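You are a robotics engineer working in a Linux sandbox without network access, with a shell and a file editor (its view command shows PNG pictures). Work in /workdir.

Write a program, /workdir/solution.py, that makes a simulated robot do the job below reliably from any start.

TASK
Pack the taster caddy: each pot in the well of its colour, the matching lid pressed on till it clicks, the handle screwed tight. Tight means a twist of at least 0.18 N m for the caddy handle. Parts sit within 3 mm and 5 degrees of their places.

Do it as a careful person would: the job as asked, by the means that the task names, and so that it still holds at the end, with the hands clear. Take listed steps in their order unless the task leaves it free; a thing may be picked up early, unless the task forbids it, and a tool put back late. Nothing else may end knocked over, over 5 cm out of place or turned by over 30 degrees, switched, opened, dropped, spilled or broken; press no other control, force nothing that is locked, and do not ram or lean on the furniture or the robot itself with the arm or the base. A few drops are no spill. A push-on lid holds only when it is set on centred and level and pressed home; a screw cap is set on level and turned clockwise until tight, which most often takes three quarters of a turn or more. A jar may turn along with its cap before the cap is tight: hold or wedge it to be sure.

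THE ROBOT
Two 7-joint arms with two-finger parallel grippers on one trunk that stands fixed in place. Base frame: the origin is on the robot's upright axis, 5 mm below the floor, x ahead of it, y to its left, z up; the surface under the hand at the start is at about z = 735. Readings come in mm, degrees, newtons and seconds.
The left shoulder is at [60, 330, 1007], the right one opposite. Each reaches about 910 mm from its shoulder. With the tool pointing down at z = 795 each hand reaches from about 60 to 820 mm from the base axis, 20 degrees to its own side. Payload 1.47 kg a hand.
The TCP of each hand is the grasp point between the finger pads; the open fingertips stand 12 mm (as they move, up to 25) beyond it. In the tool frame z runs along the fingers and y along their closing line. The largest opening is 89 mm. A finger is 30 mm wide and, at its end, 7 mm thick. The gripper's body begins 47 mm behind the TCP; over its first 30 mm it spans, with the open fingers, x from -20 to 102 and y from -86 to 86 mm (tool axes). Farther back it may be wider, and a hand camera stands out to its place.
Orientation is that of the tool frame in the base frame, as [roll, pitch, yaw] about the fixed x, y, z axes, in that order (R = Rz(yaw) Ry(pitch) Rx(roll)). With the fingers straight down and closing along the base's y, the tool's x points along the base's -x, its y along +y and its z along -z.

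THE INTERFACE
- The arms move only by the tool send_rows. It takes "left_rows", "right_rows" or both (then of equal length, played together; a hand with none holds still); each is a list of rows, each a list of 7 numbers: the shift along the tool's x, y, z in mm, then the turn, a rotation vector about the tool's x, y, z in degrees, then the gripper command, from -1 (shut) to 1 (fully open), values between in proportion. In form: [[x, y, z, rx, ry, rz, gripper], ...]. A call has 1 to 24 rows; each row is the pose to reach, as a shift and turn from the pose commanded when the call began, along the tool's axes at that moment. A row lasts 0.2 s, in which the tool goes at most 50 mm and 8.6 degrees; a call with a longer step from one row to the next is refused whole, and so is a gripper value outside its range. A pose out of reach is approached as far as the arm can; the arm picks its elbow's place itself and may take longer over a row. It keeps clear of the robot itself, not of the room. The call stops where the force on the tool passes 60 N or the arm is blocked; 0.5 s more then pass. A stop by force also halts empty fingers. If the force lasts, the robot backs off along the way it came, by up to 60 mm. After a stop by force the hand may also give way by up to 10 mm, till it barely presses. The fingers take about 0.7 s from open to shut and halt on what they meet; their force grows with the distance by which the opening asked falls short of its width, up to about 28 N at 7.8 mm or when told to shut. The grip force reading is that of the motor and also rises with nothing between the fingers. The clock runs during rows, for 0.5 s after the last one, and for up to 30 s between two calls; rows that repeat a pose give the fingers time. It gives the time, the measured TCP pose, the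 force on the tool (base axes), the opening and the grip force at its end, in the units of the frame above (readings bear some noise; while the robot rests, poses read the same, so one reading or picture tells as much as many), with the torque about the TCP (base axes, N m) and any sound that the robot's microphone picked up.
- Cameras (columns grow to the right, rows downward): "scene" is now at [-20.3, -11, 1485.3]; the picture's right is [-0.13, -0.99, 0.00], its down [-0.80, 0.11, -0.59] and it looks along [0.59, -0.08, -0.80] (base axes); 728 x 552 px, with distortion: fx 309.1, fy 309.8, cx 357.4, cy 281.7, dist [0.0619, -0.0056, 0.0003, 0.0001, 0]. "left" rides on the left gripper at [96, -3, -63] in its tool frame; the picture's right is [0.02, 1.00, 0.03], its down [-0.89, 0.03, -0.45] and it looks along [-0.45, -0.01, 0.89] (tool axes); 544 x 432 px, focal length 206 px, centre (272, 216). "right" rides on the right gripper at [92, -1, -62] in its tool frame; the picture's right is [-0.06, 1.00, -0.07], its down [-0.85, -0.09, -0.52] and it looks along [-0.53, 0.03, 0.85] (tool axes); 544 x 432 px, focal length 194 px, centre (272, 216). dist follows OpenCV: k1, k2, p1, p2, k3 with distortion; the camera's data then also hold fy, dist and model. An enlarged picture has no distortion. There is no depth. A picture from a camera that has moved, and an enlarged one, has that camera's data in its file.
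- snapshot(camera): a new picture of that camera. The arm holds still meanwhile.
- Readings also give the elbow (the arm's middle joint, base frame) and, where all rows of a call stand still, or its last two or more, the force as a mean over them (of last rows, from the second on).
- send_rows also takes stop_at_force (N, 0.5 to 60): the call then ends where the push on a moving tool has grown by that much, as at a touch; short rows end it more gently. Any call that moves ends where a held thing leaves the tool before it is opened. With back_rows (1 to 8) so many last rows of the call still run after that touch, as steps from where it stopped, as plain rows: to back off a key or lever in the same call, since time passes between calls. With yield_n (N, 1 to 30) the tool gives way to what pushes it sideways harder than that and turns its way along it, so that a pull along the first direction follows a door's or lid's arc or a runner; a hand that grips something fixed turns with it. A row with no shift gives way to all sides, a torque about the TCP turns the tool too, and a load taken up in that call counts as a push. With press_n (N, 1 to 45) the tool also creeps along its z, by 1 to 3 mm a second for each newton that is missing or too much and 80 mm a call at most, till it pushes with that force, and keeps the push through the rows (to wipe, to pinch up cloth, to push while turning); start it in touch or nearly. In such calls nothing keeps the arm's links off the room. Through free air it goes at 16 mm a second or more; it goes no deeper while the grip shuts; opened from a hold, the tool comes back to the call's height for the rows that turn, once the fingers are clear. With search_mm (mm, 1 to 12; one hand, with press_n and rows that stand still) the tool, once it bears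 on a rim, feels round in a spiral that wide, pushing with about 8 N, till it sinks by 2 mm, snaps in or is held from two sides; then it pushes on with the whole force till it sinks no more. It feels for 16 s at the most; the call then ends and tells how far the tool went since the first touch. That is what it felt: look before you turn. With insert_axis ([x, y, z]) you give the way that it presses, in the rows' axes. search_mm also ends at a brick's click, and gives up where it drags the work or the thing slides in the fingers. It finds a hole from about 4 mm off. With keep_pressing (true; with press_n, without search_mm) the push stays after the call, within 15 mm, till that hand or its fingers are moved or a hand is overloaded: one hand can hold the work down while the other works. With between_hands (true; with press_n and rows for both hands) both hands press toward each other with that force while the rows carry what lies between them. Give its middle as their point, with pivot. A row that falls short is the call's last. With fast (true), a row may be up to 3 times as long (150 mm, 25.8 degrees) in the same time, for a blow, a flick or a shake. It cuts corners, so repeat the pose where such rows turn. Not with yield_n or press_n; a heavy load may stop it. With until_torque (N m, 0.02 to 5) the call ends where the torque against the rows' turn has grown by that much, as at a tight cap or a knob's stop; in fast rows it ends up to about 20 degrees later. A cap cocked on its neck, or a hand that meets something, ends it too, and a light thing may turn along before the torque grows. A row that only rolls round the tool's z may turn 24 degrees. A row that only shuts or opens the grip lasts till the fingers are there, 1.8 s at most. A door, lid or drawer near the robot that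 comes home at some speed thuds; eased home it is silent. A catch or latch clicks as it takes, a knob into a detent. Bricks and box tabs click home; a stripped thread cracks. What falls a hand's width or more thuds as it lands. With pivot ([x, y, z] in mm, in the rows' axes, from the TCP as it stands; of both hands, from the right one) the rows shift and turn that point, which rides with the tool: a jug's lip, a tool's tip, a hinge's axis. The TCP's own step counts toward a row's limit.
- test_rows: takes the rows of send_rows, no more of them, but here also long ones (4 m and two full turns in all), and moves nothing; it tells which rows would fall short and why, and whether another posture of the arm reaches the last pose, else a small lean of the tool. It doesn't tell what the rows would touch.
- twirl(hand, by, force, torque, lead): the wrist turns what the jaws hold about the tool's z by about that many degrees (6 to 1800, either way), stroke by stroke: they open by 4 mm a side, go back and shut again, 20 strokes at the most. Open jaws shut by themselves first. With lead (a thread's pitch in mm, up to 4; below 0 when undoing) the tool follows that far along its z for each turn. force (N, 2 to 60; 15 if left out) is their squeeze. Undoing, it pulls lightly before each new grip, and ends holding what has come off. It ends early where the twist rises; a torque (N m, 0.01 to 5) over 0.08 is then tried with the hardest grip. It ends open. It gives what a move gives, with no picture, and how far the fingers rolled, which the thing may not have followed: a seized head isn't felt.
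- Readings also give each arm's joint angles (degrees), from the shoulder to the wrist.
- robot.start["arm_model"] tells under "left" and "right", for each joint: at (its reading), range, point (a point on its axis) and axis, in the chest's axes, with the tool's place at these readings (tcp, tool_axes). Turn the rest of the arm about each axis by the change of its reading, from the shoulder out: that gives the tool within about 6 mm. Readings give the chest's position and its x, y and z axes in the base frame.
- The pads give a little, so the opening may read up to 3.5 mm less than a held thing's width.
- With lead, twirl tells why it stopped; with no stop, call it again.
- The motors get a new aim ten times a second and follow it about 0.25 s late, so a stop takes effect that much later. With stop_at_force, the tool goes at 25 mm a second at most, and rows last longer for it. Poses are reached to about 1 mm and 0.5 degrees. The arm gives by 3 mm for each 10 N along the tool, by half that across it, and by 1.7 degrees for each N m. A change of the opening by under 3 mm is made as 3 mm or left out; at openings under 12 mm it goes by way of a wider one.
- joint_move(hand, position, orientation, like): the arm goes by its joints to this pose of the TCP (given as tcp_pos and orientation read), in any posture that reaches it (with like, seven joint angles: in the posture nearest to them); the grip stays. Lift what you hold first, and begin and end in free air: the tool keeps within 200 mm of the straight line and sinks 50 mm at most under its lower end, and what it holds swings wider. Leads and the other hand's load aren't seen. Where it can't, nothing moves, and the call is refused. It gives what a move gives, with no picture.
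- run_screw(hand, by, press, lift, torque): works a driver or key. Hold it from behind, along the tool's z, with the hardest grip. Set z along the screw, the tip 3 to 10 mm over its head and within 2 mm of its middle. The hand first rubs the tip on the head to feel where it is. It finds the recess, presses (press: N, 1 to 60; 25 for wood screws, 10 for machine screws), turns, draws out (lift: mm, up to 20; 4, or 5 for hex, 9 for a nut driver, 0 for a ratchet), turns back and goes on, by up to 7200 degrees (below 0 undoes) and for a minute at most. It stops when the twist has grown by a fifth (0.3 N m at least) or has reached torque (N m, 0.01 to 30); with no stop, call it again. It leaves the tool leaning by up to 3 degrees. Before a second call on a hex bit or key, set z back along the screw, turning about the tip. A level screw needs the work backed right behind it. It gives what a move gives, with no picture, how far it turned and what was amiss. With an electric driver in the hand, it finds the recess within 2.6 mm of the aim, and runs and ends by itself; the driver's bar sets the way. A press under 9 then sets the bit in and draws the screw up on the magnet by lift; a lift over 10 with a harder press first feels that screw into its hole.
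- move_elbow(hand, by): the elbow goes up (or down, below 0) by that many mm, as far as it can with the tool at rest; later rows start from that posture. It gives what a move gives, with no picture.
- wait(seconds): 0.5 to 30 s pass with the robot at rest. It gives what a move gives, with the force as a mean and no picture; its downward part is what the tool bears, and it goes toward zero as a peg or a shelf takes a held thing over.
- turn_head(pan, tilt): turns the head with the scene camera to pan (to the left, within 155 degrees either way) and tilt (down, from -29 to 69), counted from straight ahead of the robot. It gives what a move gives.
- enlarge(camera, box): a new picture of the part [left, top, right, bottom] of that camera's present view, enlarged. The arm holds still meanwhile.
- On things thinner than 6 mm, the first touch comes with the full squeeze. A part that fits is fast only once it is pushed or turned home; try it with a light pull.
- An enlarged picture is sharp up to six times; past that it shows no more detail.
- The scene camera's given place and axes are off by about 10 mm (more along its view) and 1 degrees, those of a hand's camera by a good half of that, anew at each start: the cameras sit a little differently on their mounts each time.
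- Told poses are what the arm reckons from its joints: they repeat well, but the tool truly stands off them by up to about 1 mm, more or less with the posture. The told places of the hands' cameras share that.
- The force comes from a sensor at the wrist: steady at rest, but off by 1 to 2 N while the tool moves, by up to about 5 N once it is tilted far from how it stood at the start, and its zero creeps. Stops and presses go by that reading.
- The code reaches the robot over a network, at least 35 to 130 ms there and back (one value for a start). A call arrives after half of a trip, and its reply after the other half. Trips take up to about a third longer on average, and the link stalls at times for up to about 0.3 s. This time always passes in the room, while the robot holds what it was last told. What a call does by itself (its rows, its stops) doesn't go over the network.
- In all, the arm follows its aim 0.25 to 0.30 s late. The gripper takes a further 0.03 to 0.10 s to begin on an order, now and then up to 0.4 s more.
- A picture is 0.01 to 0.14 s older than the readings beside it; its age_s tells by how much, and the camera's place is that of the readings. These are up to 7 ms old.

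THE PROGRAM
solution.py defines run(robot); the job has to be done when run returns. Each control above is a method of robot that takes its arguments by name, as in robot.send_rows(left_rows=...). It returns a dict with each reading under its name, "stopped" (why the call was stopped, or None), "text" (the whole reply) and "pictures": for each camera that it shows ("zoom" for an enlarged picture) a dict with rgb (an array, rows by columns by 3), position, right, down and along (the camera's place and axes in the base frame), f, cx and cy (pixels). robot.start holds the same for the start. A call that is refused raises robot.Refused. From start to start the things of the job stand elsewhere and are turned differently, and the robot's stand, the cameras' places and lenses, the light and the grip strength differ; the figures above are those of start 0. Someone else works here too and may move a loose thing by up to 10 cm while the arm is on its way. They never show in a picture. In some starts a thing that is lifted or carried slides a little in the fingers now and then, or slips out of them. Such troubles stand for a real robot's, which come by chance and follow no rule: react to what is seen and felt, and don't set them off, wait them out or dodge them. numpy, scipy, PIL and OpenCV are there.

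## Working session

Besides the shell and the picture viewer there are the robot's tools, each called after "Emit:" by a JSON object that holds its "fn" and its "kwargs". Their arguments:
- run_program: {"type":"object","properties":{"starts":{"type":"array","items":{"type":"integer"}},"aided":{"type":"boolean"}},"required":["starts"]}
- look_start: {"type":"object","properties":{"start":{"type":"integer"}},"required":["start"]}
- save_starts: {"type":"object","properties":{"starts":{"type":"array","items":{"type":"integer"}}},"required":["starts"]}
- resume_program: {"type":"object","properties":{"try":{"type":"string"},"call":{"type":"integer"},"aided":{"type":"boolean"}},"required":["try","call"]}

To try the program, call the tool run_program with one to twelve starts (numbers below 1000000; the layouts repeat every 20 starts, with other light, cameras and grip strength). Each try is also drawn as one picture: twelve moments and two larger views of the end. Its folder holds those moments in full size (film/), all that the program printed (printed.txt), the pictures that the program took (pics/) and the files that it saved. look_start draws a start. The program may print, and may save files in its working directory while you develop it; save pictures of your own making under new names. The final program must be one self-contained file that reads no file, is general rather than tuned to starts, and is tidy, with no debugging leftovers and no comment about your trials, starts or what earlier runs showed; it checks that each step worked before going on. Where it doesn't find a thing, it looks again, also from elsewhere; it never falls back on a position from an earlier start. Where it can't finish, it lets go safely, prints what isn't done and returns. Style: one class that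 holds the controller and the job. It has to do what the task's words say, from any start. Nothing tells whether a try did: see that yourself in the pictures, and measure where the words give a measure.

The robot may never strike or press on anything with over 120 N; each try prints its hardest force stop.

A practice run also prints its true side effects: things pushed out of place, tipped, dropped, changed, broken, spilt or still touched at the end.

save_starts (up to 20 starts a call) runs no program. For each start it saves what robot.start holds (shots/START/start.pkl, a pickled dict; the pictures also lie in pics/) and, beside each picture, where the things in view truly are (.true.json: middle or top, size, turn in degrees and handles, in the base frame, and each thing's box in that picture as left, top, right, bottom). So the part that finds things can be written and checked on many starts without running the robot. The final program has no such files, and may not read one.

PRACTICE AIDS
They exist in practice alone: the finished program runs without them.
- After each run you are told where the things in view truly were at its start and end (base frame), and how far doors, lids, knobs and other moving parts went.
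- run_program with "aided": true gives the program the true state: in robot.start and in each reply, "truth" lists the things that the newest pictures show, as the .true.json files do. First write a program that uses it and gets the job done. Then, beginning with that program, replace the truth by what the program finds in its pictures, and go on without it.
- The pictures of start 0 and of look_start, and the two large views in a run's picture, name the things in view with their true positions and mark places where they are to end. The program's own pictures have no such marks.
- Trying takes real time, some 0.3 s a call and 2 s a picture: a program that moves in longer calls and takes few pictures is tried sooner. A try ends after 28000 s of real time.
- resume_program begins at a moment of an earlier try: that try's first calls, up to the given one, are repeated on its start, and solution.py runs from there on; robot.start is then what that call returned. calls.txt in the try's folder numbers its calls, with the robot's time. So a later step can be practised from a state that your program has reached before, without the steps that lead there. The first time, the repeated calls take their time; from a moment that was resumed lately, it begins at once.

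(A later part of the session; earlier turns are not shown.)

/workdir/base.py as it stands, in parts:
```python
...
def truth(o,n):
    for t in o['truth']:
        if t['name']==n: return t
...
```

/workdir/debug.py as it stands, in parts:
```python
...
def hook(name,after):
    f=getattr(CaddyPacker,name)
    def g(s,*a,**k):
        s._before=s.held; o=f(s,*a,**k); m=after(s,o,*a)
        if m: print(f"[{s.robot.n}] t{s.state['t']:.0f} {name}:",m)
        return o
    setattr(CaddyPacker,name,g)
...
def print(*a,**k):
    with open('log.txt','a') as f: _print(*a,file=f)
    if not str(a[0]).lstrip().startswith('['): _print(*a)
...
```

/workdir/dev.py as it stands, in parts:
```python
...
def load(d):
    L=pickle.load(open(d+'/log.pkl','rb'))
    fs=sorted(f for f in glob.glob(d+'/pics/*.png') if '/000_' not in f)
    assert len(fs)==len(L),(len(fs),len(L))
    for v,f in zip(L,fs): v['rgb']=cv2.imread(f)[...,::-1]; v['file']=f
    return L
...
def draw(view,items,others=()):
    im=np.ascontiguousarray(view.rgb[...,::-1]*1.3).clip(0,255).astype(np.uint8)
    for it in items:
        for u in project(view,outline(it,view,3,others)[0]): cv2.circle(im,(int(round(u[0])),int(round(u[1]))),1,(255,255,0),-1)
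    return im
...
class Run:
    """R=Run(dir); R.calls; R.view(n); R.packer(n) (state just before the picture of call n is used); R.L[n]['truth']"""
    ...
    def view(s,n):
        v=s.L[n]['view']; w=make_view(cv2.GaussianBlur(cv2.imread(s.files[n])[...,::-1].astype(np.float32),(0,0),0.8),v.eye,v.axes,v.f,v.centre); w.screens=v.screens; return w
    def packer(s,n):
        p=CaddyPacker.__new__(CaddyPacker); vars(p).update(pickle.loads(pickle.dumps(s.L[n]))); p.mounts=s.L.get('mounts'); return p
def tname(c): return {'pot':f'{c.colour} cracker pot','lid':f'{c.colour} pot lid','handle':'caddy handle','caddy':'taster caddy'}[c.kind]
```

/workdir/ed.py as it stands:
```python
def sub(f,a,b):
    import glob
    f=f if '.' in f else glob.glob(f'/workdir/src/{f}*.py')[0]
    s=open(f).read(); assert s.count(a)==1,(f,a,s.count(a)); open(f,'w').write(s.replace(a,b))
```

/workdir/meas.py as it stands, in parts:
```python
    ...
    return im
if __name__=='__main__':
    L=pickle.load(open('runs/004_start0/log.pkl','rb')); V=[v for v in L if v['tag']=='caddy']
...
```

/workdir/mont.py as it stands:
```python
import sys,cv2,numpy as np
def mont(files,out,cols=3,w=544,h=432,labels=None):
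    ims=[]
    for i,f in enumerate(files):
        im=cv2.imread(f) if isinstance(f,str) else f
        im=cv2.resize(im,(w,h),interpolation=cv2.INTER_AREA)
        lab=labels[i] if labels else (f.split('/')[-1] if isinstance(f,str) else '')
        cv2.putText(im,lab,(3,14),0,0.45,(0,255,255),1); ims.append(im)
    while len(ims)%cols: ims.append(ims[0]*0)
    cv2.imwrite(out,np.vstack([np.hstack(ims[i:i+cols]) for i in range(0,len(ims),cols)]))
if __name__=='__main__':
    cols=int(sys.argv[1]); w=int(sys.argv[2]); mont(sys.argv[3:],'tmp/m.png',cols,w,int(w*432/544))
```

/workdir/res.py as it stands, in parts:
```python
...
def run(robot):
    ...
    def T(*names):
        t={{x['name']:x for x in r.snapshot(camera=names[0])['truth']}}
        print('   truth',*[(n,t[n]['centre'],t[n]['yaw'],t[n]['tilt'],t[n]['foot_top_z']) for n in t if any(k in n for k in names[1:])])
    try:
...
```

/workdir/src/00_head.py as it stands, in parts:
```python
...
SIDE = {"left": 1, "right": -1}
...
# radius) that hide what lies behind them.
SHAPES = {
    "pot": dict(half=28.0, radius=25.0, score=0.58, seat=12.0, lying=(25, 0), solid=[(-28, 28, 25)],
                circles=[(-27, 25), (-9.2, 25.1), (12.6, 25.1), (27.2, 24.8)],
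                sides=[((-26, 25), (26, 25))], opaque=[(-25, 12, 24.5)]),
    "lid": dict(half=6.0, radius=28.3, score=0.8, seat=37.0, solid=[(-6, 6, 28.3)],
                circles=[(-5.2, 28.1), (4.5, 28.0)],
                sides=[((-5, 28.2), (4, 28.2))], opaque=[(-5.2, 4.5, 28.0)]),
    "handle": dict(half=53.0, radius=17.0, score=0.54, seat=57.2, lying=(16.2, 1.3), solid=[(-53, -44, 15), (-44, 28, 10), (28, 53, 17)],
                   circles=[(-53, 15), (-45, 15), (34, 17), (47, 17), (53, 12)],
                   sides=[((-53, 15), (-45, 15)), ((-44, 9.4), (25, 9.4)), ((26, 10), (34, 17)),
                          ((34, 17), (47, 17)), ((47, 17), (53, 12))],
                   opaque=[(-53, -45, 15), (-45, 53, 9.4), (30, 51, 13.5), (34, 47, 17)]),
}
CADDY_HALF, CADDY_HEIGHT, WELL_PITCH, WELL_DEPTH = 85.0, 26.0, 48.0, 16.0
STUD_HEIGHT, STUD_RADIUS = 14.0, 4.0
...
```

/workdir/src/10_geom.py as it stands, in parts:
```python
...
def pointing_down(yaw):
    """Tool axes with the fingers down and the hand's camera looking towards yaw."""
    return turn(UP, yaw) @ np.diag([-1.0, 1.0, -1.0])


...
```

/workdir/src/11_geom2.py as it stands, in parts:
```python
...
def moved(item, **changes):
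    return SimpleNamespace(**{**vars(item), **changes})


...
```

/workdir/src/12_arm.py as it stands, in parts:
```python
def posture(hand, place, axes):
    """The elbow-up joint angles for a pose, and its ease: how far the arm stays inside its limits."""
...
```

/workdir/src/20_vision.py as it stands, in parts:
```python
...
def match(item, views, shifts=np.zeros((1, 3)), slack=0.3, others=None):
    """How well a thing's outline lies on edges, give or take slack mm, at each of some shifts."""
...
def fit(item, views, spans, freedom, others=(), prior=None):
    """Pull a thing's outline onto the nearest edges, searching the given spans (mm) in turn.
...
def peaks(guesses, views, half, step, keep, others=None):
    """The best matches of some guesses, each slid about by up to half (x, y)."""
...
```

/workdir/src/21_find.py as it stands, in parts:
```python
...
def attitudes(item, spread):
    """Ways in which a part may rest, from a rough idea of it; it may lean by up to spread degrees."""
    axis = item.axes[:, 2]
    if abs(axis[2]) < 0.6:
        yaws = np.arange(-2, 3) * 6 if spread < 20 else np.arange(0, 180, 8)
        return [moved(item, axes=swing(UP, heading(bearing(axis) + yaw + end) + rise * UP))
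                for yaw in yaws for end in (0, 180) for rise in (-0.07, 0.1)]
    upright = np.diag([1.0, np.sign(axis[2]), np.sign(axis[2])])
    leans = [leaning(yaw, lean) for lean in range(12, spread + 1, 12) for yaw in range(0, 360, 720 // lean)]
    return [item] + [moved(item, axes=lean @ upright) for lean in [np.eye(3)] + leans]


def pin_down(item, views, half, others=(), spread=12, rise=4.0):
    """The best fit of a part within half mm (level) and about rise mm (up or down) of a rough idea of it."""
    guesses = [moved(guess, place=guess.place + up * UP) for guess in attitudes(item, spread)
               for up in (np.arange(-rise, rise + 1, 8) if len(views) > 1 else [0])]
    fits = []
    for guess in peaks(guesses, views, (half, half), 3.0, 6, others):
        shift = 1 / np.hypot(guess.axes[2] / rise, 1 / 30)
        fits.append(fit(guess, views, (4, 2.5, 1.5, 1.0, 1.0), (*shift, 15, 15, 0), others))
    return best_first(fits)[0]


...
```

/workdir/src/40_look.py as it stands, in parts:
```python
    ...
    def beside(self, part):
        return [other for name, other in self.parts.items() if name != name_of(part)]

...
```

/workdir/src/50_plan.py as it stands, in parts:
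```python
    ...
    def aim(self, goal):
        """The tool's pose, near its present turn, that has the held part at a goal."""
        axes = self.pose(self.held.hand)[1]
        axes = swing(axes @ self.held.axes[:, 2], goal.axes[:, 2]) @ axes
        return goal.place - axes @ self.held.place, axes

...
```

Emit:
{"fn": "resume_program", "kwargs": {"try": "runs/017_start1", "call": 85}}

```text
start 1: the program ran to its end; ended at 181 s after 49 calls; force stops 0; side effects: the hand isn't clear of caddy pot cream; picture: runs/018_start1/film.png
truly, at the start (base frame, mm): taster caddy middle [629.0, 45.0, 760.0], turned -78.0 degrees; red cracker pot middle [541.0, 281.0, 776.0], turned -60.0 degrees; green cracker pot middle [665.0, 253.0, 776.0], turned 13.0 degrees; orange cracker pot middle [618.0, -144.0, 776.0], turned -67.0 degrees; cream cracker pot middle [539.0, -214.0, 776.0], turned -16.0 degrees; red pot lid middle [745.0, -222.0, 754.0], turned 58.0 degrees; green pot lid middle [685.0, 431.0, 752.0], turned 49.0 degrees; orange pot lid middle [524.0, 172.0, 754.0], turned -153.0 degrees; cream pot lid middle [731.0, 274.0, 754.0], turned -79.0 degrees; caddy handle middle [769.0, -116.0, 761.0], turned 44.0 degrees; caddy parts board middle [645.0, -202.0, 744.0], turned 86.0 degrees; caddy parts board middle [574.0, 298.0, 744.0], turned 110.0 degrees
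truly, at the end (base frame, mm): taster caddy middle [715.0, 63.0, 760.0], turned -77.0 degrees; red cracker pot middle [541.0, 281.0, 776.0], turned -60.0 degrees; green cracker pot middle [665.0, 253.0, 776.0], turned 13.0 degrees; orange cracker pot middle [618.0, -144.0, 776.0], turned -67.0 degrees; cream cracker pot middle [539.0, -214.0, 776.0], turned -16.0 degrees; red pot lid middle [745.0, -222.0, 754.0], turned 58.0 degrees; green pot lid middle [685.0, 431.0, 752.0], turned 49.0 degrees; orange pot lid middle [524.0, 172.0, 754.0], turned -153.0 degrees; cream pot lid middle [731.0, 274.0, 754.0], turned -79.0 degrees; caddy handle middle [769.0, -116.0, 761.0], turned 44.0 degrees; caddy parts board middle [645.0, -202.0, 744.0], turned 86.0 degrees; brown mailer left front ear middle [687.0, -454.0, 741.0], turned to -0.0 degrees (shut 90.0, open 0.0); brown mailer front wall middle [613.0, -552.0, 741.0], turned to 0.0 degrees (shut 90.0, open 0.0); brown mailer left inner wall middle [794.0, -457.0, 741.0], turned to 0.0 degrees (shut 90.0, open 0.0); brown mailer left wall top middle [776.0, -480.0, 741.0], turned to 0.0 degrees (shut 90.0, open 0.0); brown mailer left outer wall middle [758.0, -504.0, 741.0], turned to 0.0 degrees (shut 90.0, open 0.0)
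truly, parts that move: brown mailer right front ear turns from 90 (shut) to 0 (open) degrees: -0 at the start, -0 to -0 on the way, -0 at the end; brown mailer right inner wall turns from 90 (shut) to 0 (open) degrees: 0 at the start, 0 to 0 on the way, 0 at the end; brown mailer right wall top turns from 90 (shut) to 0 (open) degrees: 0 at the start, 0 to 0 on the way, 0 at the end; brown mailer left front ear turns from 90 (shut) to 0 (open) degrees: -0 at the start, -0 to -0 on the way, -0 at the end; brown mailer front wall turns from 90 (shut) to 0 (open) degrees: 0 at the start, 0 to 0 on the way, 0 at the end; brown mailer left inner wall turns from 90 (shut) to 0 (open) degrees: 0 at the start, 0 to 0 on the way, 0 at the end; brown mailer left wall top turns from 90 (shut) to 0 (open) degrees: 0 at the start, 0 to 0 on the way, 0 at the end; brown mailer left outer wall turns from 90 (shut) to 0 (open) degrees: 0 at the start, 0 to 0 on the way, 0 at the end
d -1 51.9 (52.0, 0.0) 52.0 0.1 []
d 0 50.9 (50.7, 0.0) 50.7 0.1 []
d 0.5 50.4 (50.0, 0.1) 50.0 0.1 []
d 1 49.9 (50.0, 0.1) 50.0 0.0 []
d 1.5 49.4 (49.0, 0.1) 49.0 0.0 []
d 2 48.9 (49.0, 0.0) 49.0 0.0 []
d 2 48.9 (49.0, 0.0) 49.0 0.0 []
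d 2 48.9 (49.0, 0.1) 49.0 0.1 []
d 2.5 48.4 (47.9, 0.1) 47.9 0.1 []
d 3 47.9 (47.9, 0.1) 47.9 0.1 []
d 3.5 47.4 (46.9, 0.1) 46.9 0.2 []
d 4 46.9 (46.9, 0.1) 46.9 0.0 []
d 4.5 46.4 (45.9, 0.1) 45.9 0.1 []
d 5 45.9 (45.9, 0.1) 45.9 0.0 []
d 5.5 45.4 (44.9, 0.0) 44.9 0.0 []
d 6 44.9 (44.9, 0.0) 44.9 0.1 []
```

```bash
cd /workdir && cat > lg.sh <<'E'
#!/bin/bash
# lg.sh RUN FROM TO : log lines between calls
awk -v a=${2:-0} -v b=${3:-99999} '{ if (match($0,/^ *\[[0-9]+\]/)) {n=substr($0,RSTART,RLENGTH); gsub(/[^0-9]/,"",n); n+=0} if (n>=a && n<=b) print }' runs/$1/log.txt | sed -E "s/stopped in row ([0-9]+) \((left|right) hand\): the force on the tool.*/TOUCH \1/; s/send_rows //; s/'//g; s/  +/ /g; s/stop_at_force/saf/; s/hand out of reach, approached as far as the arm can/OOR/" | cut -c1-${4:-190}
E
chmod +x lg.sh; grep -n "Looking" runs/017_start[245]/log.txt -B1 | cut -c1-120 | grep -v "^--" | head -30
```

```text
runs/017_start2/log.txt-96-     [297] send_rows {} p[529.5, 170.5, 826.5] F[0.5, 0.1, 0.5] T[-0.04, 0.08, 0.01] w53.6 q7
runs/017_start2/log.txt:97:Looking again: the right hand didn't get where it was sent.
runs/017_start2/log.txt-108-[335] t548 search: right handle:0.98
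runs/017_start2/log.txt:109:Looking again: the red lid can't be found.
runs/017_start2/log.txt-119-[370] t619 search: right handle:1.01
runs/017_start2/log.txt:120:Looking again: the red lid can't be found.
runs/017_start2/log.txt-130-[405] t691 search: right handle:1.02
runs/017_start2/log.txt:131:Looking again: the red lid can't be found.
runs/017_start2/log.txt-141-[440] t762 search: right handle:1.02
runs/017_start2/log.txt:142:Looking again: the red lid can't be found.
runs/017_start4/log.txt-25-[102] t166 recognise: 2 NONE red pot
runs/017_start4/log.txt:26:Looking again: the red pot isn't where it was seen.
runs/017_start4/log.txt-117-     [344] send_rows {} p[591.7, 104.8, 872.1] F[-0.2, 0.4, -0.1] T[-0.04, -0.05, -0.03] w0.
runs/017_start4/log.txt:118:Looking again: the handle slipped out of the fingers.
runs/017_start5/log.txt-70-[240] t359 recognise: 2 NONE orange lid
runs/017_start5/log.txt:71:Looking again: the orange lid isn't where it was seen.
runs/017_start5/log.txt-117-     [360] send_rows {} p[566.8, -234.7, 810.6] F[0.0, 0.1, -0.4] T[-0.01, 0.0, -0.01] w17.3
runs/017_start5/log.txt:118:Looking again: the left hand didn't get where it was sent.
runs/017_start5/log.txt-122-[372] t571 recognise: 1 handle [ 570.5 -224.6  741.2] tilt 94.0 sc 0.29 r 0.53 ERR [ 5.5 11.
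runs/017_start5/log.txt:123:Looking again: the fingers can't get at the handle.
runs/017_start5/log.txt-127-[382] t597 recognise: 2 handle [ 571.4 -215.2  730.2] tilt 94.8 sc 0.28 r 0.57 ERR [  6.4  2
runs/017_start5/log.txt:128:Looking again: the fingers can't get at the handle.
runs/017_start5/log.txt-131-[389] t623 recognise: 1 handle [ 570.7 -224.9  741.5] tilt 94.0 sc 0.30 r 0.55 ERR [ 5.7 11.
runs/017_start5/log.txt:132:Looking again: the fingers can't get at the handle.
```

```bash
cd /workdir; ./lg.sh 017_start2 270 303; echo; ./lg.sh 017_start4 325 385; echo;  ./lg.sh 017_start5 335 385
```

```text
 [270] {press_n: 20} p[621.0, 180.8, 818.3] F[-3.8, 1.3, 19.5] T[0.04, 0.28, -0.03] w15.2 q7 -59.3 
[lid high 0.23361503601392997
[279] t445 recognise: 1 red lid [341.3 226.2 741.4] tilt 13.1 sc 0.76 r 0.95 ERR [0.3 1.2 1.4] T13
[283] t449 recognise: 2 red lid [341.2 226.5 737. ] tilt 6.3 sc 0.58 r 0.74 ERR [ 0.2 1.5 -3. ] T13
[287] t459 pick_up: red lid right tilt 0 h -1.9 open 70 merit 18.6 margin 2.0 ease 38,25 w 53.6/53.9
[291] t464 check_hold: red lid [528.3 169.4 818.8] tilt 14.5 sc 0.58 r 0.74 ERR [0.3 0.4 0.8] T15 d [-0.7 0.1 -4. ] [ 1.4 13.8 -0.2]
[291] t464 follow_caddy: True caddy [580. 130.7 753. ] tilt 0.0 sc 0.80 r 0.00 ERR [0. 0.7 0.3] T0 yaw 7.6
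 [292] {} p[529.4, 170.2, 826.2] F[0.4, -0.4, 0.2] T[0.03, 0.06, 0.01] w53.6 q7 9.8 [right OOR: row 3 (row 3: the arm is stretched; short by 8.0 mm and 6.0 degrees)] 
 [293] {} p[529.5, 170.5, 826.5] F[0.6, -0.1, 0.1] T[-0.02, 0.09, 0.01] w53.6 q7 9.8 [right OOR: row 1 (row 1: the arm is stretched; short by 8.0 mm and 6.0 degrees)] 
 [294] {} p[529.5, 170.5, 826.5] F[0.6, -0.1, 0.1] T[-0.01, 0.1, 0.02] w53.6 q7 9.8 [right OOR: row 1 (row 1: the arm is stretched; short by 8.0 mm and 6.0 degrees)] 
 [295] {} p[529.5, 170.5, 826.5] F[0.5, -0.1, 0.1] T[-0.01, 0.09, 0.01] w53.6 q7 9.8 [right OOR: row 1 (row 1: the arm is stretched; short by 8.0 mm and 6.0 degrees)] 
 [296] {} p[529.5, 170.5, 826.5] F[0.5, 0.0, 0.2] T[-0.02, 0.09, 0.02] w53.6 q7 9.8 [right OOR: row 1 (row 1: the arm is stretched; short by 8.0 mm and 6.0 degrees)] 
 [297] {} p[529.5, 170.5, 826.5] F[0.5, 0.1, 0.5] T[-0.04, 0.08, 0.01] w53.6 q7 9.8 [right OOR: row 1 (row 1: the arm is stretched; short by 8.0 mm and 6.0 degrees)] 
Looking again: the right hand didnt get where it was sent.
 [298] {saf: 3.0} p[530.0, 170.0, 811.6] F[0.4, 0.3, -0.3] T[-0.08, 0.07, 0.02] w53.6 q7 10.3 TOUCH 6

[326] t525 check_hold: handle [598.9 103.8 827.4] tilt 88.9 sc 0.45 r 0.93 ERR [-0.1 -0.2 0.4] T89 d [ 0. -0.3 0.3] [-0. -0. -0.]
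 [329] {saf: 3.0} p[595.9, 105.3, 768.3] F[0.0, 0.3, 0.2] T[-0.04, 0.01, 0.0] w17.9 q7 -116.4 TOUCH 12
[336] t545 recognise: 1 handle [597.9 102.9 750.8] tilt 88.1 sc 0.59 r 1.09 ERR [-0.1 -0.1 -1.2] T89
[340] t550 recognise: 2 handle [598.2 103.1 751.7] tilt 88.2 sc 0.50 r 0.83 ERR [ 0.2 0.1 -0.3] T89
[343] t556 pick_up: handle right tilt -40 h -11.7 open 46 merit 28.3 margin 10.9 ease 32,28 w 17.9/18.5
 [344] {} p[591.7, 104.8, 872.1] F[-0.2, 0.4, -0.1] T[-0.04, -0.05, -0.03] w0.0 q7 108.8 stopped in row 11 (right hand): the held thing left the tool 
Looking again: the handle slipped out of the fingers.
[348] t564 follow_caddy: True caddy [ 618.8 -116.1 754.5] tilt 0.0 sc 0.76 r 0.00 ERR [-0.2 -1.1 0.6] T0 yaw 85.1
[348] t564 search: scene handle:0.88
[351] t584 recognise: 1 handle [667.6 80. 748.3] tilt 84.7 sc 0.55 r 1.01 ERR [-1.4 0. -3.7] T89
[355] t590 recognise: 2 handle [668.8 79.8 751.5] tilt 87.6 sc 0.49 r 0.84 ERR [-0.2 -0.2 -0.5] T89
[359] t598 pick_up: handle right tilt -40 h -11.7 open 46 merit 28.4 margin 10.2 ease 30,28 w 17.9/18.5
[365] t613 check_hold: handle [ 638.7 -316.3 865.4] tilt 0.4 sc 0.44 r 0.84 ERR [-0.3 -0.3 0.4] T1 d [ 0.7 0.1 -0.5] [-0. 0. 0.]
 [368] {saf: 3.0} p[631.1, -330.4, 796.2] F[0.4, 0.3, 0.6] T[-0.04, 0.03, 0.03] w17.9 q7 55.6 TOUCH 11
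[373] t627 recognise: 1 handle [ 638.4 -316.8 788.6] tilt 0.0 sc 0.55 r 1.01 ERR [-0.6 0.2 0.6] T0
[377] t631 recognise: 2 handle [ 638.6 -316.9 788.7] tilt 0.0 sc 0.52 r 0.93 ERR [-0.4 0.1 0.7] T0
[380] t637 pick_up: handle right tilt 0 h 38.9 open 61 merit 28.9 margin 36.5 ease 37,42 w 32.8/32.7
[384] t644 check_hold: handle [ 618.7 -115.2 869.1] tilt 0.3 sc 0.39 r 0.93 ERR [ 0.7 -0.2 1.1] T0 d [-0.5 -0.5 -0. ] [-0. -0. -0.]
[384] t644 follow_caddy: True caddy [ 618.8 -116.3 754.5] tilt 0.0 sc 0.83 r 0.00 ERR [-0.2 -1.3 0.6] T0 yaw 85.2

[335] t499 check_hold: handle [ 574.8 -240.9 769.5] tilt 88.8 sc 0.59 r 1.04 ERR [-0.2 0.1 0.5] T89 d [-0. 0.1 0.4] [0. 0. 0.]
 [338] {saf: 3.0} p[572.0, -240.8, 765.0] F[-0.6, 0.0, 0.3] T[0.02, -0.06, 0.0] w17.3 q7 7.3 TOUCH 11
[346] t519 recognise: 1 handle [ 575.9 -241.7 748.2] tilt 88.1 sc 0.51 r 0.95 ERR [-0.1 0.3 -0.8] T89
[350] t523 recognise: 2 handle [ 576. -241.7 748.5] tilt 88.4 sc 0.49 r 0.84 ERR [ 0. 0.3 -0.5] T89
[353] t530 pick_up: handle left tilt -40 h -11.1 open 46 merit 28.8 margin 8.3 ease 28,28 w 17.3/17.6
 [355] {} p[570.2, -238.3, 810.9] F[0.2, 0.3, -0.2] T[-0.04, 0.05, -0.03] w17.3 q7 83.7 [left OOR: row 5 (row 5: the arm is stretched; short by 1.0 mm and 6.0 degrees)] 
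 [356] {} p[569.6, -237.3, 811.3] F[0.1, 0.3, -0.2] T[-0.04, 0.02, -0.03] w17.3 q7 83.0 [left OOR: row 1 (row 1: the arm is stretched; short by 1.0 mm and 6.0 degrees)] 
 [357] {} p[568.5, -236.7, 811.4] F[0.5, 0.4, -0.6] T[-0.06, 0.04, -0.04] w17.3 q7 83.2 [left OOR: row 1 (row 1: the arm is stretched; short by 1.0 mm and 6.0 degrees)] 
 [358] {} p[567.9, -235.8, 811.5] F[0.3, 0.6, -0.3] T[-0.07, 0.03, -0.04] w17.3 q7 83.2 [left OOR: row 1 (row 1: the arm is stretched; short by 1.0 mm and 6.0 degrees)] 
 [359] {} p[566.9, -234.6, 810.6] F[0.1, 0.3, -0.5] T[-0.03, 0.01, -0.02] w17.3 q7 83.4 [left OOR: row 1 (row 1: the arm is stretched; short by 1.0 mm and 5.0 degrees)] 
 [360] {} p[566.8, -234.7, 810.6] F[0.0, 0.1, -0.4] T[-0.01, 0.0, -0.01] w17.3 q7 83.4 [left OOR: row 1 (row 1: the arm is stretched; short by 1.0 mm and 6.0 degrees)] 
Looking again: the left hand didnt get where it was sent.
 [361] {saf: 3.0} p[566.6, -235.3, 783.1] F[0.2, 0.2, 0.2] T[-0.06, 0.03, -0.04] w17.3 q7 83.1 TOUCH 9
[369] t551 follow_caddy: True caddy [615.2 40.5 750.8] tilt 0.0 sc 0.80 r 0.00 ERR [0.2 0.5 0.3] T0 yaw 89.7
[369] t551 search: scene handle:1.10
[372] t571 recognise: 1 handle [ 570.5 -224.6 741.2] tilt 94.0 sc 0.29 r 0.53 ERR [ 5.5 11.4 -7.8] T89
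Looking again: the fingers cant get at the handle.
[376] t575 follow_caddy: True caddy [615.1 40.4 750.8] tilt 0.0 sc 0.79 r 0.00 ERR [0.1 0.4 0.3] T0 yaw 89.8
[376] t575 search: scene handle:1.10
[379] t593 recognise: 1 handle [ 580.1 -223.7 747.5] tilt 90.0 sc 0.30 r 0.55 ERR [15.1 12.3 -1.5] T89
[382] t597 recognise: 2 handle [ 571.4 -215.2 730.2] tilt 94.8 sc 0.28 r 0.57 ERR [ 6.4 20.8 -18.8] T89
Looking again: the fingers cant get at the handle.
```

```bash
cd /workdir
cat > t_tune.py <<'E'
from dev import *
from scipy.optimize import least_squares
cases=[]
for d in sorted(glob.glob('runs/01[57]_*')):
    R=Run(d)
    for l in open(d+'/log.txt'):
        m=re.match(r'\[(\d+)\] t\d+ recognise: 2 (\w+ \w+|handle) \[',l)
        if not m: continue
        n=int(m[1]); i=R.calls.index(n)
        if i+1>=len(R.calls): continue
        p=R.packer(n); it=p.parts[m[2]]; t=p.truth[tname(it)]
        if np.linalg.norm(it.place-t['centre'])>5 or it.rating<.8: continue
        cases.append((d,R,i,p,it,t))
if __name__=='__main__':
  for kind in SHAPES:
    rows=[]
    for d,R,i,p,it,t in cases:
        if it.kind!=kind or t['tilt']!=0: continue
        vs=[R.view(R.calls[i-1]),R.view(R.calls[i])]; oth=p.beside(it)
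        lev=p.level+8*(t['foot_top_z'][0]-p.level>4); z=lev+SHAPES[kind]['half']*it.scale
        g=moved(it,place=np.r_[t['centre'][:2],z],axes=np.eye(3))
        a=fit(g,vs,(2.5,1.5,1,1),(5,5,4),oth); b=fit(g,vs,(2.5,1.5,1,1),(5,5,0),oth)
        # each circle on its own
        full=dict(SHAPES[kind]); res=[]
        for c in full['circles']:
            SHAPES[kind]=dict(full,circles=[c],sides=[])
            f=fit(b,vs,(2,1.5,1,1),(.01,.01,5,0,0,0,10),oth); k=f.scale/it.scale
            res+=[(f.place[2]-z)/it.scale+c[0]*k,c[1]*k,f.score]
        SHAPES[kind]=full
        rows.append(np.r_[z-t['centre'][2],a.place-g.place,a.score,(b.place-g.place)[:2],b.score,res])
    rows=np.array(rows); print(kind,len(rows)); print(np.median(rows,0)); print(rows.std(0))
E
python3 t_tune.py
```

```text
pot 28
[  0.26   0.04   0.02   0.22   0.63  -0.16   0.03   0.62 -26.15  25.06   0.68  -8.91  25.16   0.7   12.62  25.26   0.7   26.96  25.03   0.58]
[0.38 0.36 0.33 0.39 0.05 0.36 0.36 0.05 0.28 0.08 0.08 0.3  0.12 0.09 0.18 0.08 0.07 0.15 0.08 0.1 ]
lid 19
[ 0.29  0.31  0.41  1.1   0.79  0.24  0.17  0.73 -5.48 28.22  0.73  4.84 28.18  0.82]
[0.45 0.6  0.73 0.56 0.06 0.45 0.51 0.08 0.43 0.11 0.09 0.22 0.05 0.05]
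handle 4
[  0.34  -0.14  -0.07   0.46   0.51  -0.3   -0.09   0.51 -52.99  14.87   0.63 -45.56  14.93   0.63  32.93  16.91   0.58  46.82  16.94   0.48  52.8   12.97   0.66]
[0.16 0.29 0.27 0.37 0.02 0.24 0.15 0.02 0.2  0.05 0.03 0.1  0.01 0.04 0.2  0.03 0.04 0.22 0.02 0.03 0.23 0.02 0.04]
```

```bash
cd /workdir && python3 - <<'E'
s=open('src/00_head.py').read()
a=s.index('SHAPES = {'); b=s.index('CADDY_HALF')
s=s[:a]+'''SHAPES = {
    "pot": dict(half=28.0, radius=25.0, score=0.58, seat=12.0, lying=(25, 0),
                circles=[(-26.2, 25.05), (-8.9, 25.15), (12.6, 25.25), (27, 25.05)],
                sides=[((-26, 25.1), (26, 25.1))], opaque=[(-25, 12, 24.5)], solid=[(-28, 28, 25)]),
    "lid": dict(half=6.0, radius=28.3, score=0.8, seat=37.0, circles=[(-5.4, 28.25), (4.9, 28.2)],
                sides=[((-5, 28.3), (4, 28.3))], opaque=[(-5.4, 4.9, 28.2)], solid=[(-6, 6, 28.3)]),
    "handle": dict(half=53.0, radius=17.0, score=0.58, seat=57.2, lying=(16.2, 1.3),
                   circles=[(-53, 14.9), (-45.6, 14.9), (33, 16.9), (46.9, 16.9), (52.9, 13)],
                   sides=[((-53, 15), (-46, 15)), ((-44, 10.1), (24, 8.7)), ((25, 9.3), (33, 17)),
                          ((33, 17), (47, 17)), ((47, 17), (53, 13))],
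                   opaque=[(-53, -45.6, 14.9), (-45, 53, 8.7), (29, 52.5, 13), (33, 46.9, 16.9)],
                   solid=[(-53, -44, 15), (-44, 28, 10), (28, 53, 17)]),
}
'''+s[b:]
open('src/00_head.py','w').write(s)
E
python3 t_tune.py; python3 - <<'E'
from t_tune import *
for d,R,i,p,it,t in cases:
    if it.kind=='handle' and t['tilt']>80:
        vs=[R.view(R.calls[i-1]),R.view(R.calls[i])]; oth=p.beside(it)
        a=fit(it,vs,(2.5,1.5,1,1),(5,5,5,5,5,0),oth); full=dict(SHAPES['handle']); res=[]
        for sd in (((-42,9.4),(-25,9.4)),((-20,9.4),(0,9.4)),((5,9.4),(22,9.4))):
            best=[]
            for r in np.arange(8,11,.1):
                SHAPES['handle']=dict(full,circles=[],opaque=[],sides=[((sd[0][0],r),(sd[1][0],r))]); best.append((match(a,vs)[0],r))
            res.append(max(best)[1])
        SHAPES['handle']=full
        print(d[5:],round(it.score,2),round(a.score,2),a.place-t['centre'],np.array(res))
R=Run('017_start5'); p=R.packer(372); v=R.view(372); it=p.parts['handle']; print(it.place,it.axes[:,2],p.truth['caddy handle'])
f=fit(it,[v],(4,2.5,1.5,1,1),(9,9,9,9,9,0)); print(f.place,f.score)
cv2.imwrite('tmp/a0.png',draw(v,[it]))
E
```

```text
pot 28
[  0.26  -0.14   0.04  -0.17   0.65  -0.15   0.03   0.64 -26.09  25.08   0.67  -8.8   25.21   0.7   12.66  25.25   0.7   26.98  25.04   0.57]
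[0.38 0.34 0.33 0.4  0.06 0.35 0.36 0.06 0.25 0.08 0.08 0.27 0.11 0.09 0.17 0.08 0.07 0.14 0.08 0.1 ]
lid 19
[ 0.29  0.07  0.05 -0.28  0.81  0.2   0.19  0.79 -5.59 28.19  0.74  4.84 28.18  0.82]
[0.45 0.42 0.49 0.47 0.06 0.46 0.5  0.06 0.41 0.12 0.09 0.14 0.06 0.05]
handle 4
[  0.34  -0.3   -0.14  -0.24   0.65  -0.23  -0.07   0.64 -53.08  14.84   0.61 -45.42  14.92   0.6   32.94  16.87   0.58  46.88  16.93   0.58  52.86  12.99   0.67]
[0.16 0.33 0.16 0.36 0.02 0.23 0.16 0.02 0.33 0.07 0.03 0.28 0.02 0.03 0.08 0.03 0.04 0.09 0.02 0.03 0.1  0.01 0.04]
015_start10 0.48 0.53 [0.71 0.39 0.01] [9.4 9.2 8.9]
015_start10 0.55 0.55 [-0.4   0.26 -1.56] [9.4 9.2 8.8]
015_start11 0.59 0.53 [ 0.53 -1.04 -1.68] [9.6 9.2 8.8]
017_start0 0.53 0.6 [-0.07 -0.1  -0.59] [9.6 9.2 8.8]
017_start0 0.6 0.61 [ 0.85  0.52 -0.12] [9.6 9.3 8.8]
017_start2 0.5 0.53 [0.35 0.   0.24] [9.5 9.1 8.8]
017_start4 0.59 0.55 [ 0.08  0.15 -0.42] [9.6 9.2 8.8]
017_start4 0.55 0.54 [-0.72 -0.08 -0.75] [9.6 9.3 8.8]
017_start5 0.51 0.54 [-0.1   0.23 -1.  ] [9.6 9.2 8.9]
[ 568.05 -236.42  747.1 ] [-0.94 -0.33  0.02] {'name': 'caddy handle', 'centre': [565.0, -236.0, 749.0], 'size': [31.0, 31.0, 98.0], 'yaw': -65.0, 'tilt': 89, 'foot_top_z': [729.0, 770.0]}
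[ 565.16 -235.68  749.04] 0.5270004846099624
```

```bash
cd /workdir && python3 - <<'E'
from ed import sub
sub('00','((-44, 10.1), (24, 8.7)), ((25, 9.3)','((-44, 9.8), (24, 8.6)), ((25, 9)')
sub('00','(-45, 53, 8.7)','(-45, 53, 8.6)')
sub('21','for rise in (-0.07, 0.1)]','for rise in (-0.08, 0.02, 0.12)]')
sub('21','''               for up in (np.arange(-rise, rise + 1, 8) if len(views) > 1 else [0])]
    fits = []
    for guess in peaks(''','''               for up in (np.linspace(-rise, rise, 3 if rise < 8 else 5) if len(views) > 1 else [0])]
    fits = []
    for guess in [item] + peaks(''')
from dev import *
import json
for n in range(20):
    T=json.load(open(f'shots/{n}/pics/000_scene.true.json')); T=T if isinstance(T,list) else T.get('things',T)
    c=[t for t in T if t['name']=='taster caddy']
    if not c: print(n,'-'); continue
    c=c[0]; s=c['size'][0]/170; z=c['foot_top_z'][0]+(26+57.2+40)*s+6.5
    e=[[max(posture(h,np.r_[c['centre'][:2],z+u],pointing_down(y))[1] for y in range(0,360,30)) for h in SIDE] for u in (0,55)]
    print(n,c['centre'][:2],round(s,2),np.round(e).astype(int).tolist(),end=' | ')
E
```

```text
0 [601.0, -33.0] 1.07 [[51, 46], [41, 54]] | 1 [629.0, 45.0] 1.02 [[49, 25], [56, 13]] | 2 [580.0, 130.0] 0.95 [[37, 16], [45, 5]] | 3 [607.0, 26.0] 1.02 [[45, 49], [53, 44]] | 4 [618.0, -115.0] 0.97 [[-4, 42], [-14, 49]] | 5 [615.0, 39.0] 0.92 [[44, 44], [51, 34]] | 6 [586.0, -28.0] 1.04 [[47, 43], [55, 51]] | 7 [668.0, -205.0] 1.06 [[-100, 45], [-109, 53]] | 8 [578.0, 66.0] 1.02 [[40, 49], [47, 46]] | 9 [536.0, -55.0] 0.93 [[43, 36], [50, 44]] | 10 [496.0, 112.0] 1.01 [[32, 44], [41, 52]] | 11 [445.0, -55.0] 1.04 [[37, 32], [45, 41]] | 12 [642.0, -111.0] 0.94 [[-19, 43], [-28, 50]] | 13 [407.0, 28.0] 0.99 [[29, 32], [38, 40]] | 14 [698.0, -51.0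] 1.08 [[-34, 12], [-44, 1]] | 15 [606.0, -30.0] 0.94 [[48, 43], [46, 51]] | 16 [596.0, -257.0] 1.07 [[-88, 39], [-98, 47]] | 17 [557.0, 189.0] 1.02 [[36, -11], [44, -22]] | 18 [503.0, 118.0] 0.93 [[31, 44], [39, 51]] | 19 [695.0, 27.0] 1.0 [[6, -19], [-5, -29]] | 
```

```bash
cd /workdir; for s in 0 2 4 5; do awk '/pick_up: .* lid/{printf "\n%s %s: ",FILENAME,$4; f=1} /pick_up: handle/{f=0} f&&/stop_at_force/{match($0,/p\[[^]]*\]/); split(substr($0,RSTART,RLENGTH),a,", "); printf "touch %s ",a[3]} f&&/press_n.: 6/{match($0,/p\[[^]]*\]/); split(substr($0,RSTART,RLENGTH),a,", "); printf "p6 %s ",a[3]} /lid high/{printf "H%.1f ",$3} f&&/heard/{printf "SNAP%s ",$4}' runs/017_start$s/log.txt; done | sed 's/runs.017_start//;s/.log.txt//'; echo; for s in 0 4; do ./lg.sh 017_start$s 385 | grep -A12 "twirl" | cut -c1-150; done
```

```text
0 cream: touch 829.4] p6 826.0] touch 835.1] H0.7 SNAP10} H-0.7 
0 orange: touch 821.0] p6 820.5] touch 835.0] H0.6 SNAP10} H-0.8 
0 green: touch 821.1] p6 820.9] touch 834.8] H0.4 SNAP10} H-0.6 
0 red: touch 822.3] p6 822.1] touch 837.3] H0.7 SNAP10} H-0.8 
2 orange: touch 807.8] p6 807.6] touch 820.4] H1.5 SNAP20} H0.4 
2 cream: touch 812.0] p6 809.5] touch 820.4] H1.5 SNAP32} H0.3 
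2 green: touch 812.3] p6 807.5] touch 820.4] H1.5 SNAP15} H0.2 
2 red: touch 811.6] 
4 cream: touch 816.7] p6 813.0] touch 823.7] H0.3 SNAP32} H-1.6 
4 red: touch 812.1] p6 811.9] touch 823.4] H0.0 SNAP32} H-1.5 
4 green: touch 810.4] p6 810.2] touch 822.5] H1.4 SNAP32} H0.3 
4 orange: touch 810.3] p6 810.1] touch 822.3] H1.2 SNAP45} H-0.3 
5 cream: touch 806.4] p6 806.2] touch 817.2] H1.7 SNAP10} H0.3 
5 red: touch 805.0] p6 804.7] touch 817.1] H1.6 SNAP15} H0.0 
5 green: touch 810.2] p6 805.2] touch 816.9] H1.4 SNAP15} H0.1 
5 orange: touch 808.3] p6 808.2] touch 816.8] H1.3 SNAP32} H0.3 
 [417] twirl {hand: right, by: 720, force: 25, lead: 1.5, torque: 0.12} p[601.5, -33.3, 872.6] F[0.4, 0.0, 0.0] T[0.01, 0.06, 0.0] w52.0 q7 19.8 720.0
 [418] twirl {hand: right, by: 720, force: 25, lead: 1.5, torque: 0.12} p[601.4, -33.3, 872.1] F[0.2, 0.6, -0.1] T[-0.09, 0.02, 0.0] w52.0 q7 7.2 the 
 [421] {press_n: 12} p[601.5, -33.3, 872.2] F[-3.2, -1.4, 12.5] T[-0.1, 0.17, -0.04] w35.6 q7 7.2 
 [422] {press_n: 12} p[601.6, -33.2, 872.1] F[-3.5, -1.8, 12.2] T[-0.01, 0.05, 0.16] w35.6 q7 8.8 
 [423] {press_n: 12} p[601.5, -33.1, 872.1] F[-1.2, -1.5, 11.2] T[0.02, 0.06, 0.2] w35.6 q7 11.4 
 [424] {press_n: 12} p[601.5, -33.2, 872.1] F[-0.8, -1.4, 11.7] T[-0.15, 0.11, 0.24] w35.6 q7 13.4 
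 [425] {press_n: 12} p[601.5, -33.2, 872.0] F[1.2, -0.7, 10.9] T[-0.11, 0.13, 0.22] w35.6 q7 15.8 
 [426] {press_n: 12} p[601.6, -33.2, 872.0] F[-1.1, -1.1, 11.6] T[0.06, 0.11, 0.24] w35.6 q7 17.7 
 [427] {press_n: 12} p[601.5, -33.3, 871.9] F[1.3, 0.7, 12.1] T[-0.02, 0.19, 0.24] w35.2 q7 19.9 
 [428] {press_n: 12} p[601.5, -33.2, 871.9] F[1.0, -0.3, 11.8] T[0.06, 0.15, 0.27] w35.2 q7 22.3 
 [429] {press_n: 12} p[601.6, -33.2, 871.7] F[2.0, 0.1, 10.3] T[0.07, 0.11, 0.47] w35.2 q7 24.2 
The caddy is packed.
cpu 59
 [399] twirl {hand: right, by: 720, force: 25, lead: 1.5, torque: 0.12} p[618.3, -116.6, 855.1] F[0.2, 0.2, -0.1] T[-0.04, 0.01, 0.01] w48.0 q7 12.3 7
 [400] twirl {hand: right, by: 720, force: 25, lead: 1.5, torque: 0.12} p[618.3, -117.5, 853.0] F[0.1, 0.3, -0.2] T[-0.04, -0.02, 0.01] w48.0 q7 12.7 
 [401] twirl {hand: right, by: 720, force: 25, lead: 1.5, torque: 0.12} p[618.4, -117.5, 852.6] F[0.0, 0.3, -0.3] T[-0.03, -0.02, 0.01] w48.0 q7 84.1 
 [404] {press_n: 12} p[618.5, -117.4, 852.7] F[-3.9, -1.6, 11.6] T[-0.16, 0.24, 0.02] w32.8 q7 84.1 
 [405] {press_n: 12} p[618.4, -117.5, 852.7] F[-3.6, -0.6, 12.3] T[-0.12, 0.25, 0.16] w32.8 q7 85.9 
 [406] {press_n: 12} p[618.5, -117.5, 852.6] F[-1.9, 0.4, 11.6] T[-0.19, 0.06, 0.17] w32.8 q7 88.1 
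 [407] {press_n: 12} p[618.5, -117.4, 852.6] F[-2.3, -0.1, 11.9] T[-0.19, 0.04, 0.19] w32.8 q7 90.4 
 [408] {press_n: 12} p[618.4, -117.4, 852.5] F[-0.3, -0.2, 12.5] T[-0.2, 0.09, 0.2] w32.8 q7 92.4 
 [409] {press_n: 12} p[618.5, -117.4, 852.5] F[-0.4, -0.1, 12.5] T[-0.2, 0.09, 0.2] w32.8 q7 94.7 
 [410] {press_n: 12} p[618.4, -117.4, 852.5] F[0.3, 0.3, 10.9] T[-0.14, 0.04, 0.34] w32.8 q7 96.5 
The caddy is packed.
cpu 89
```

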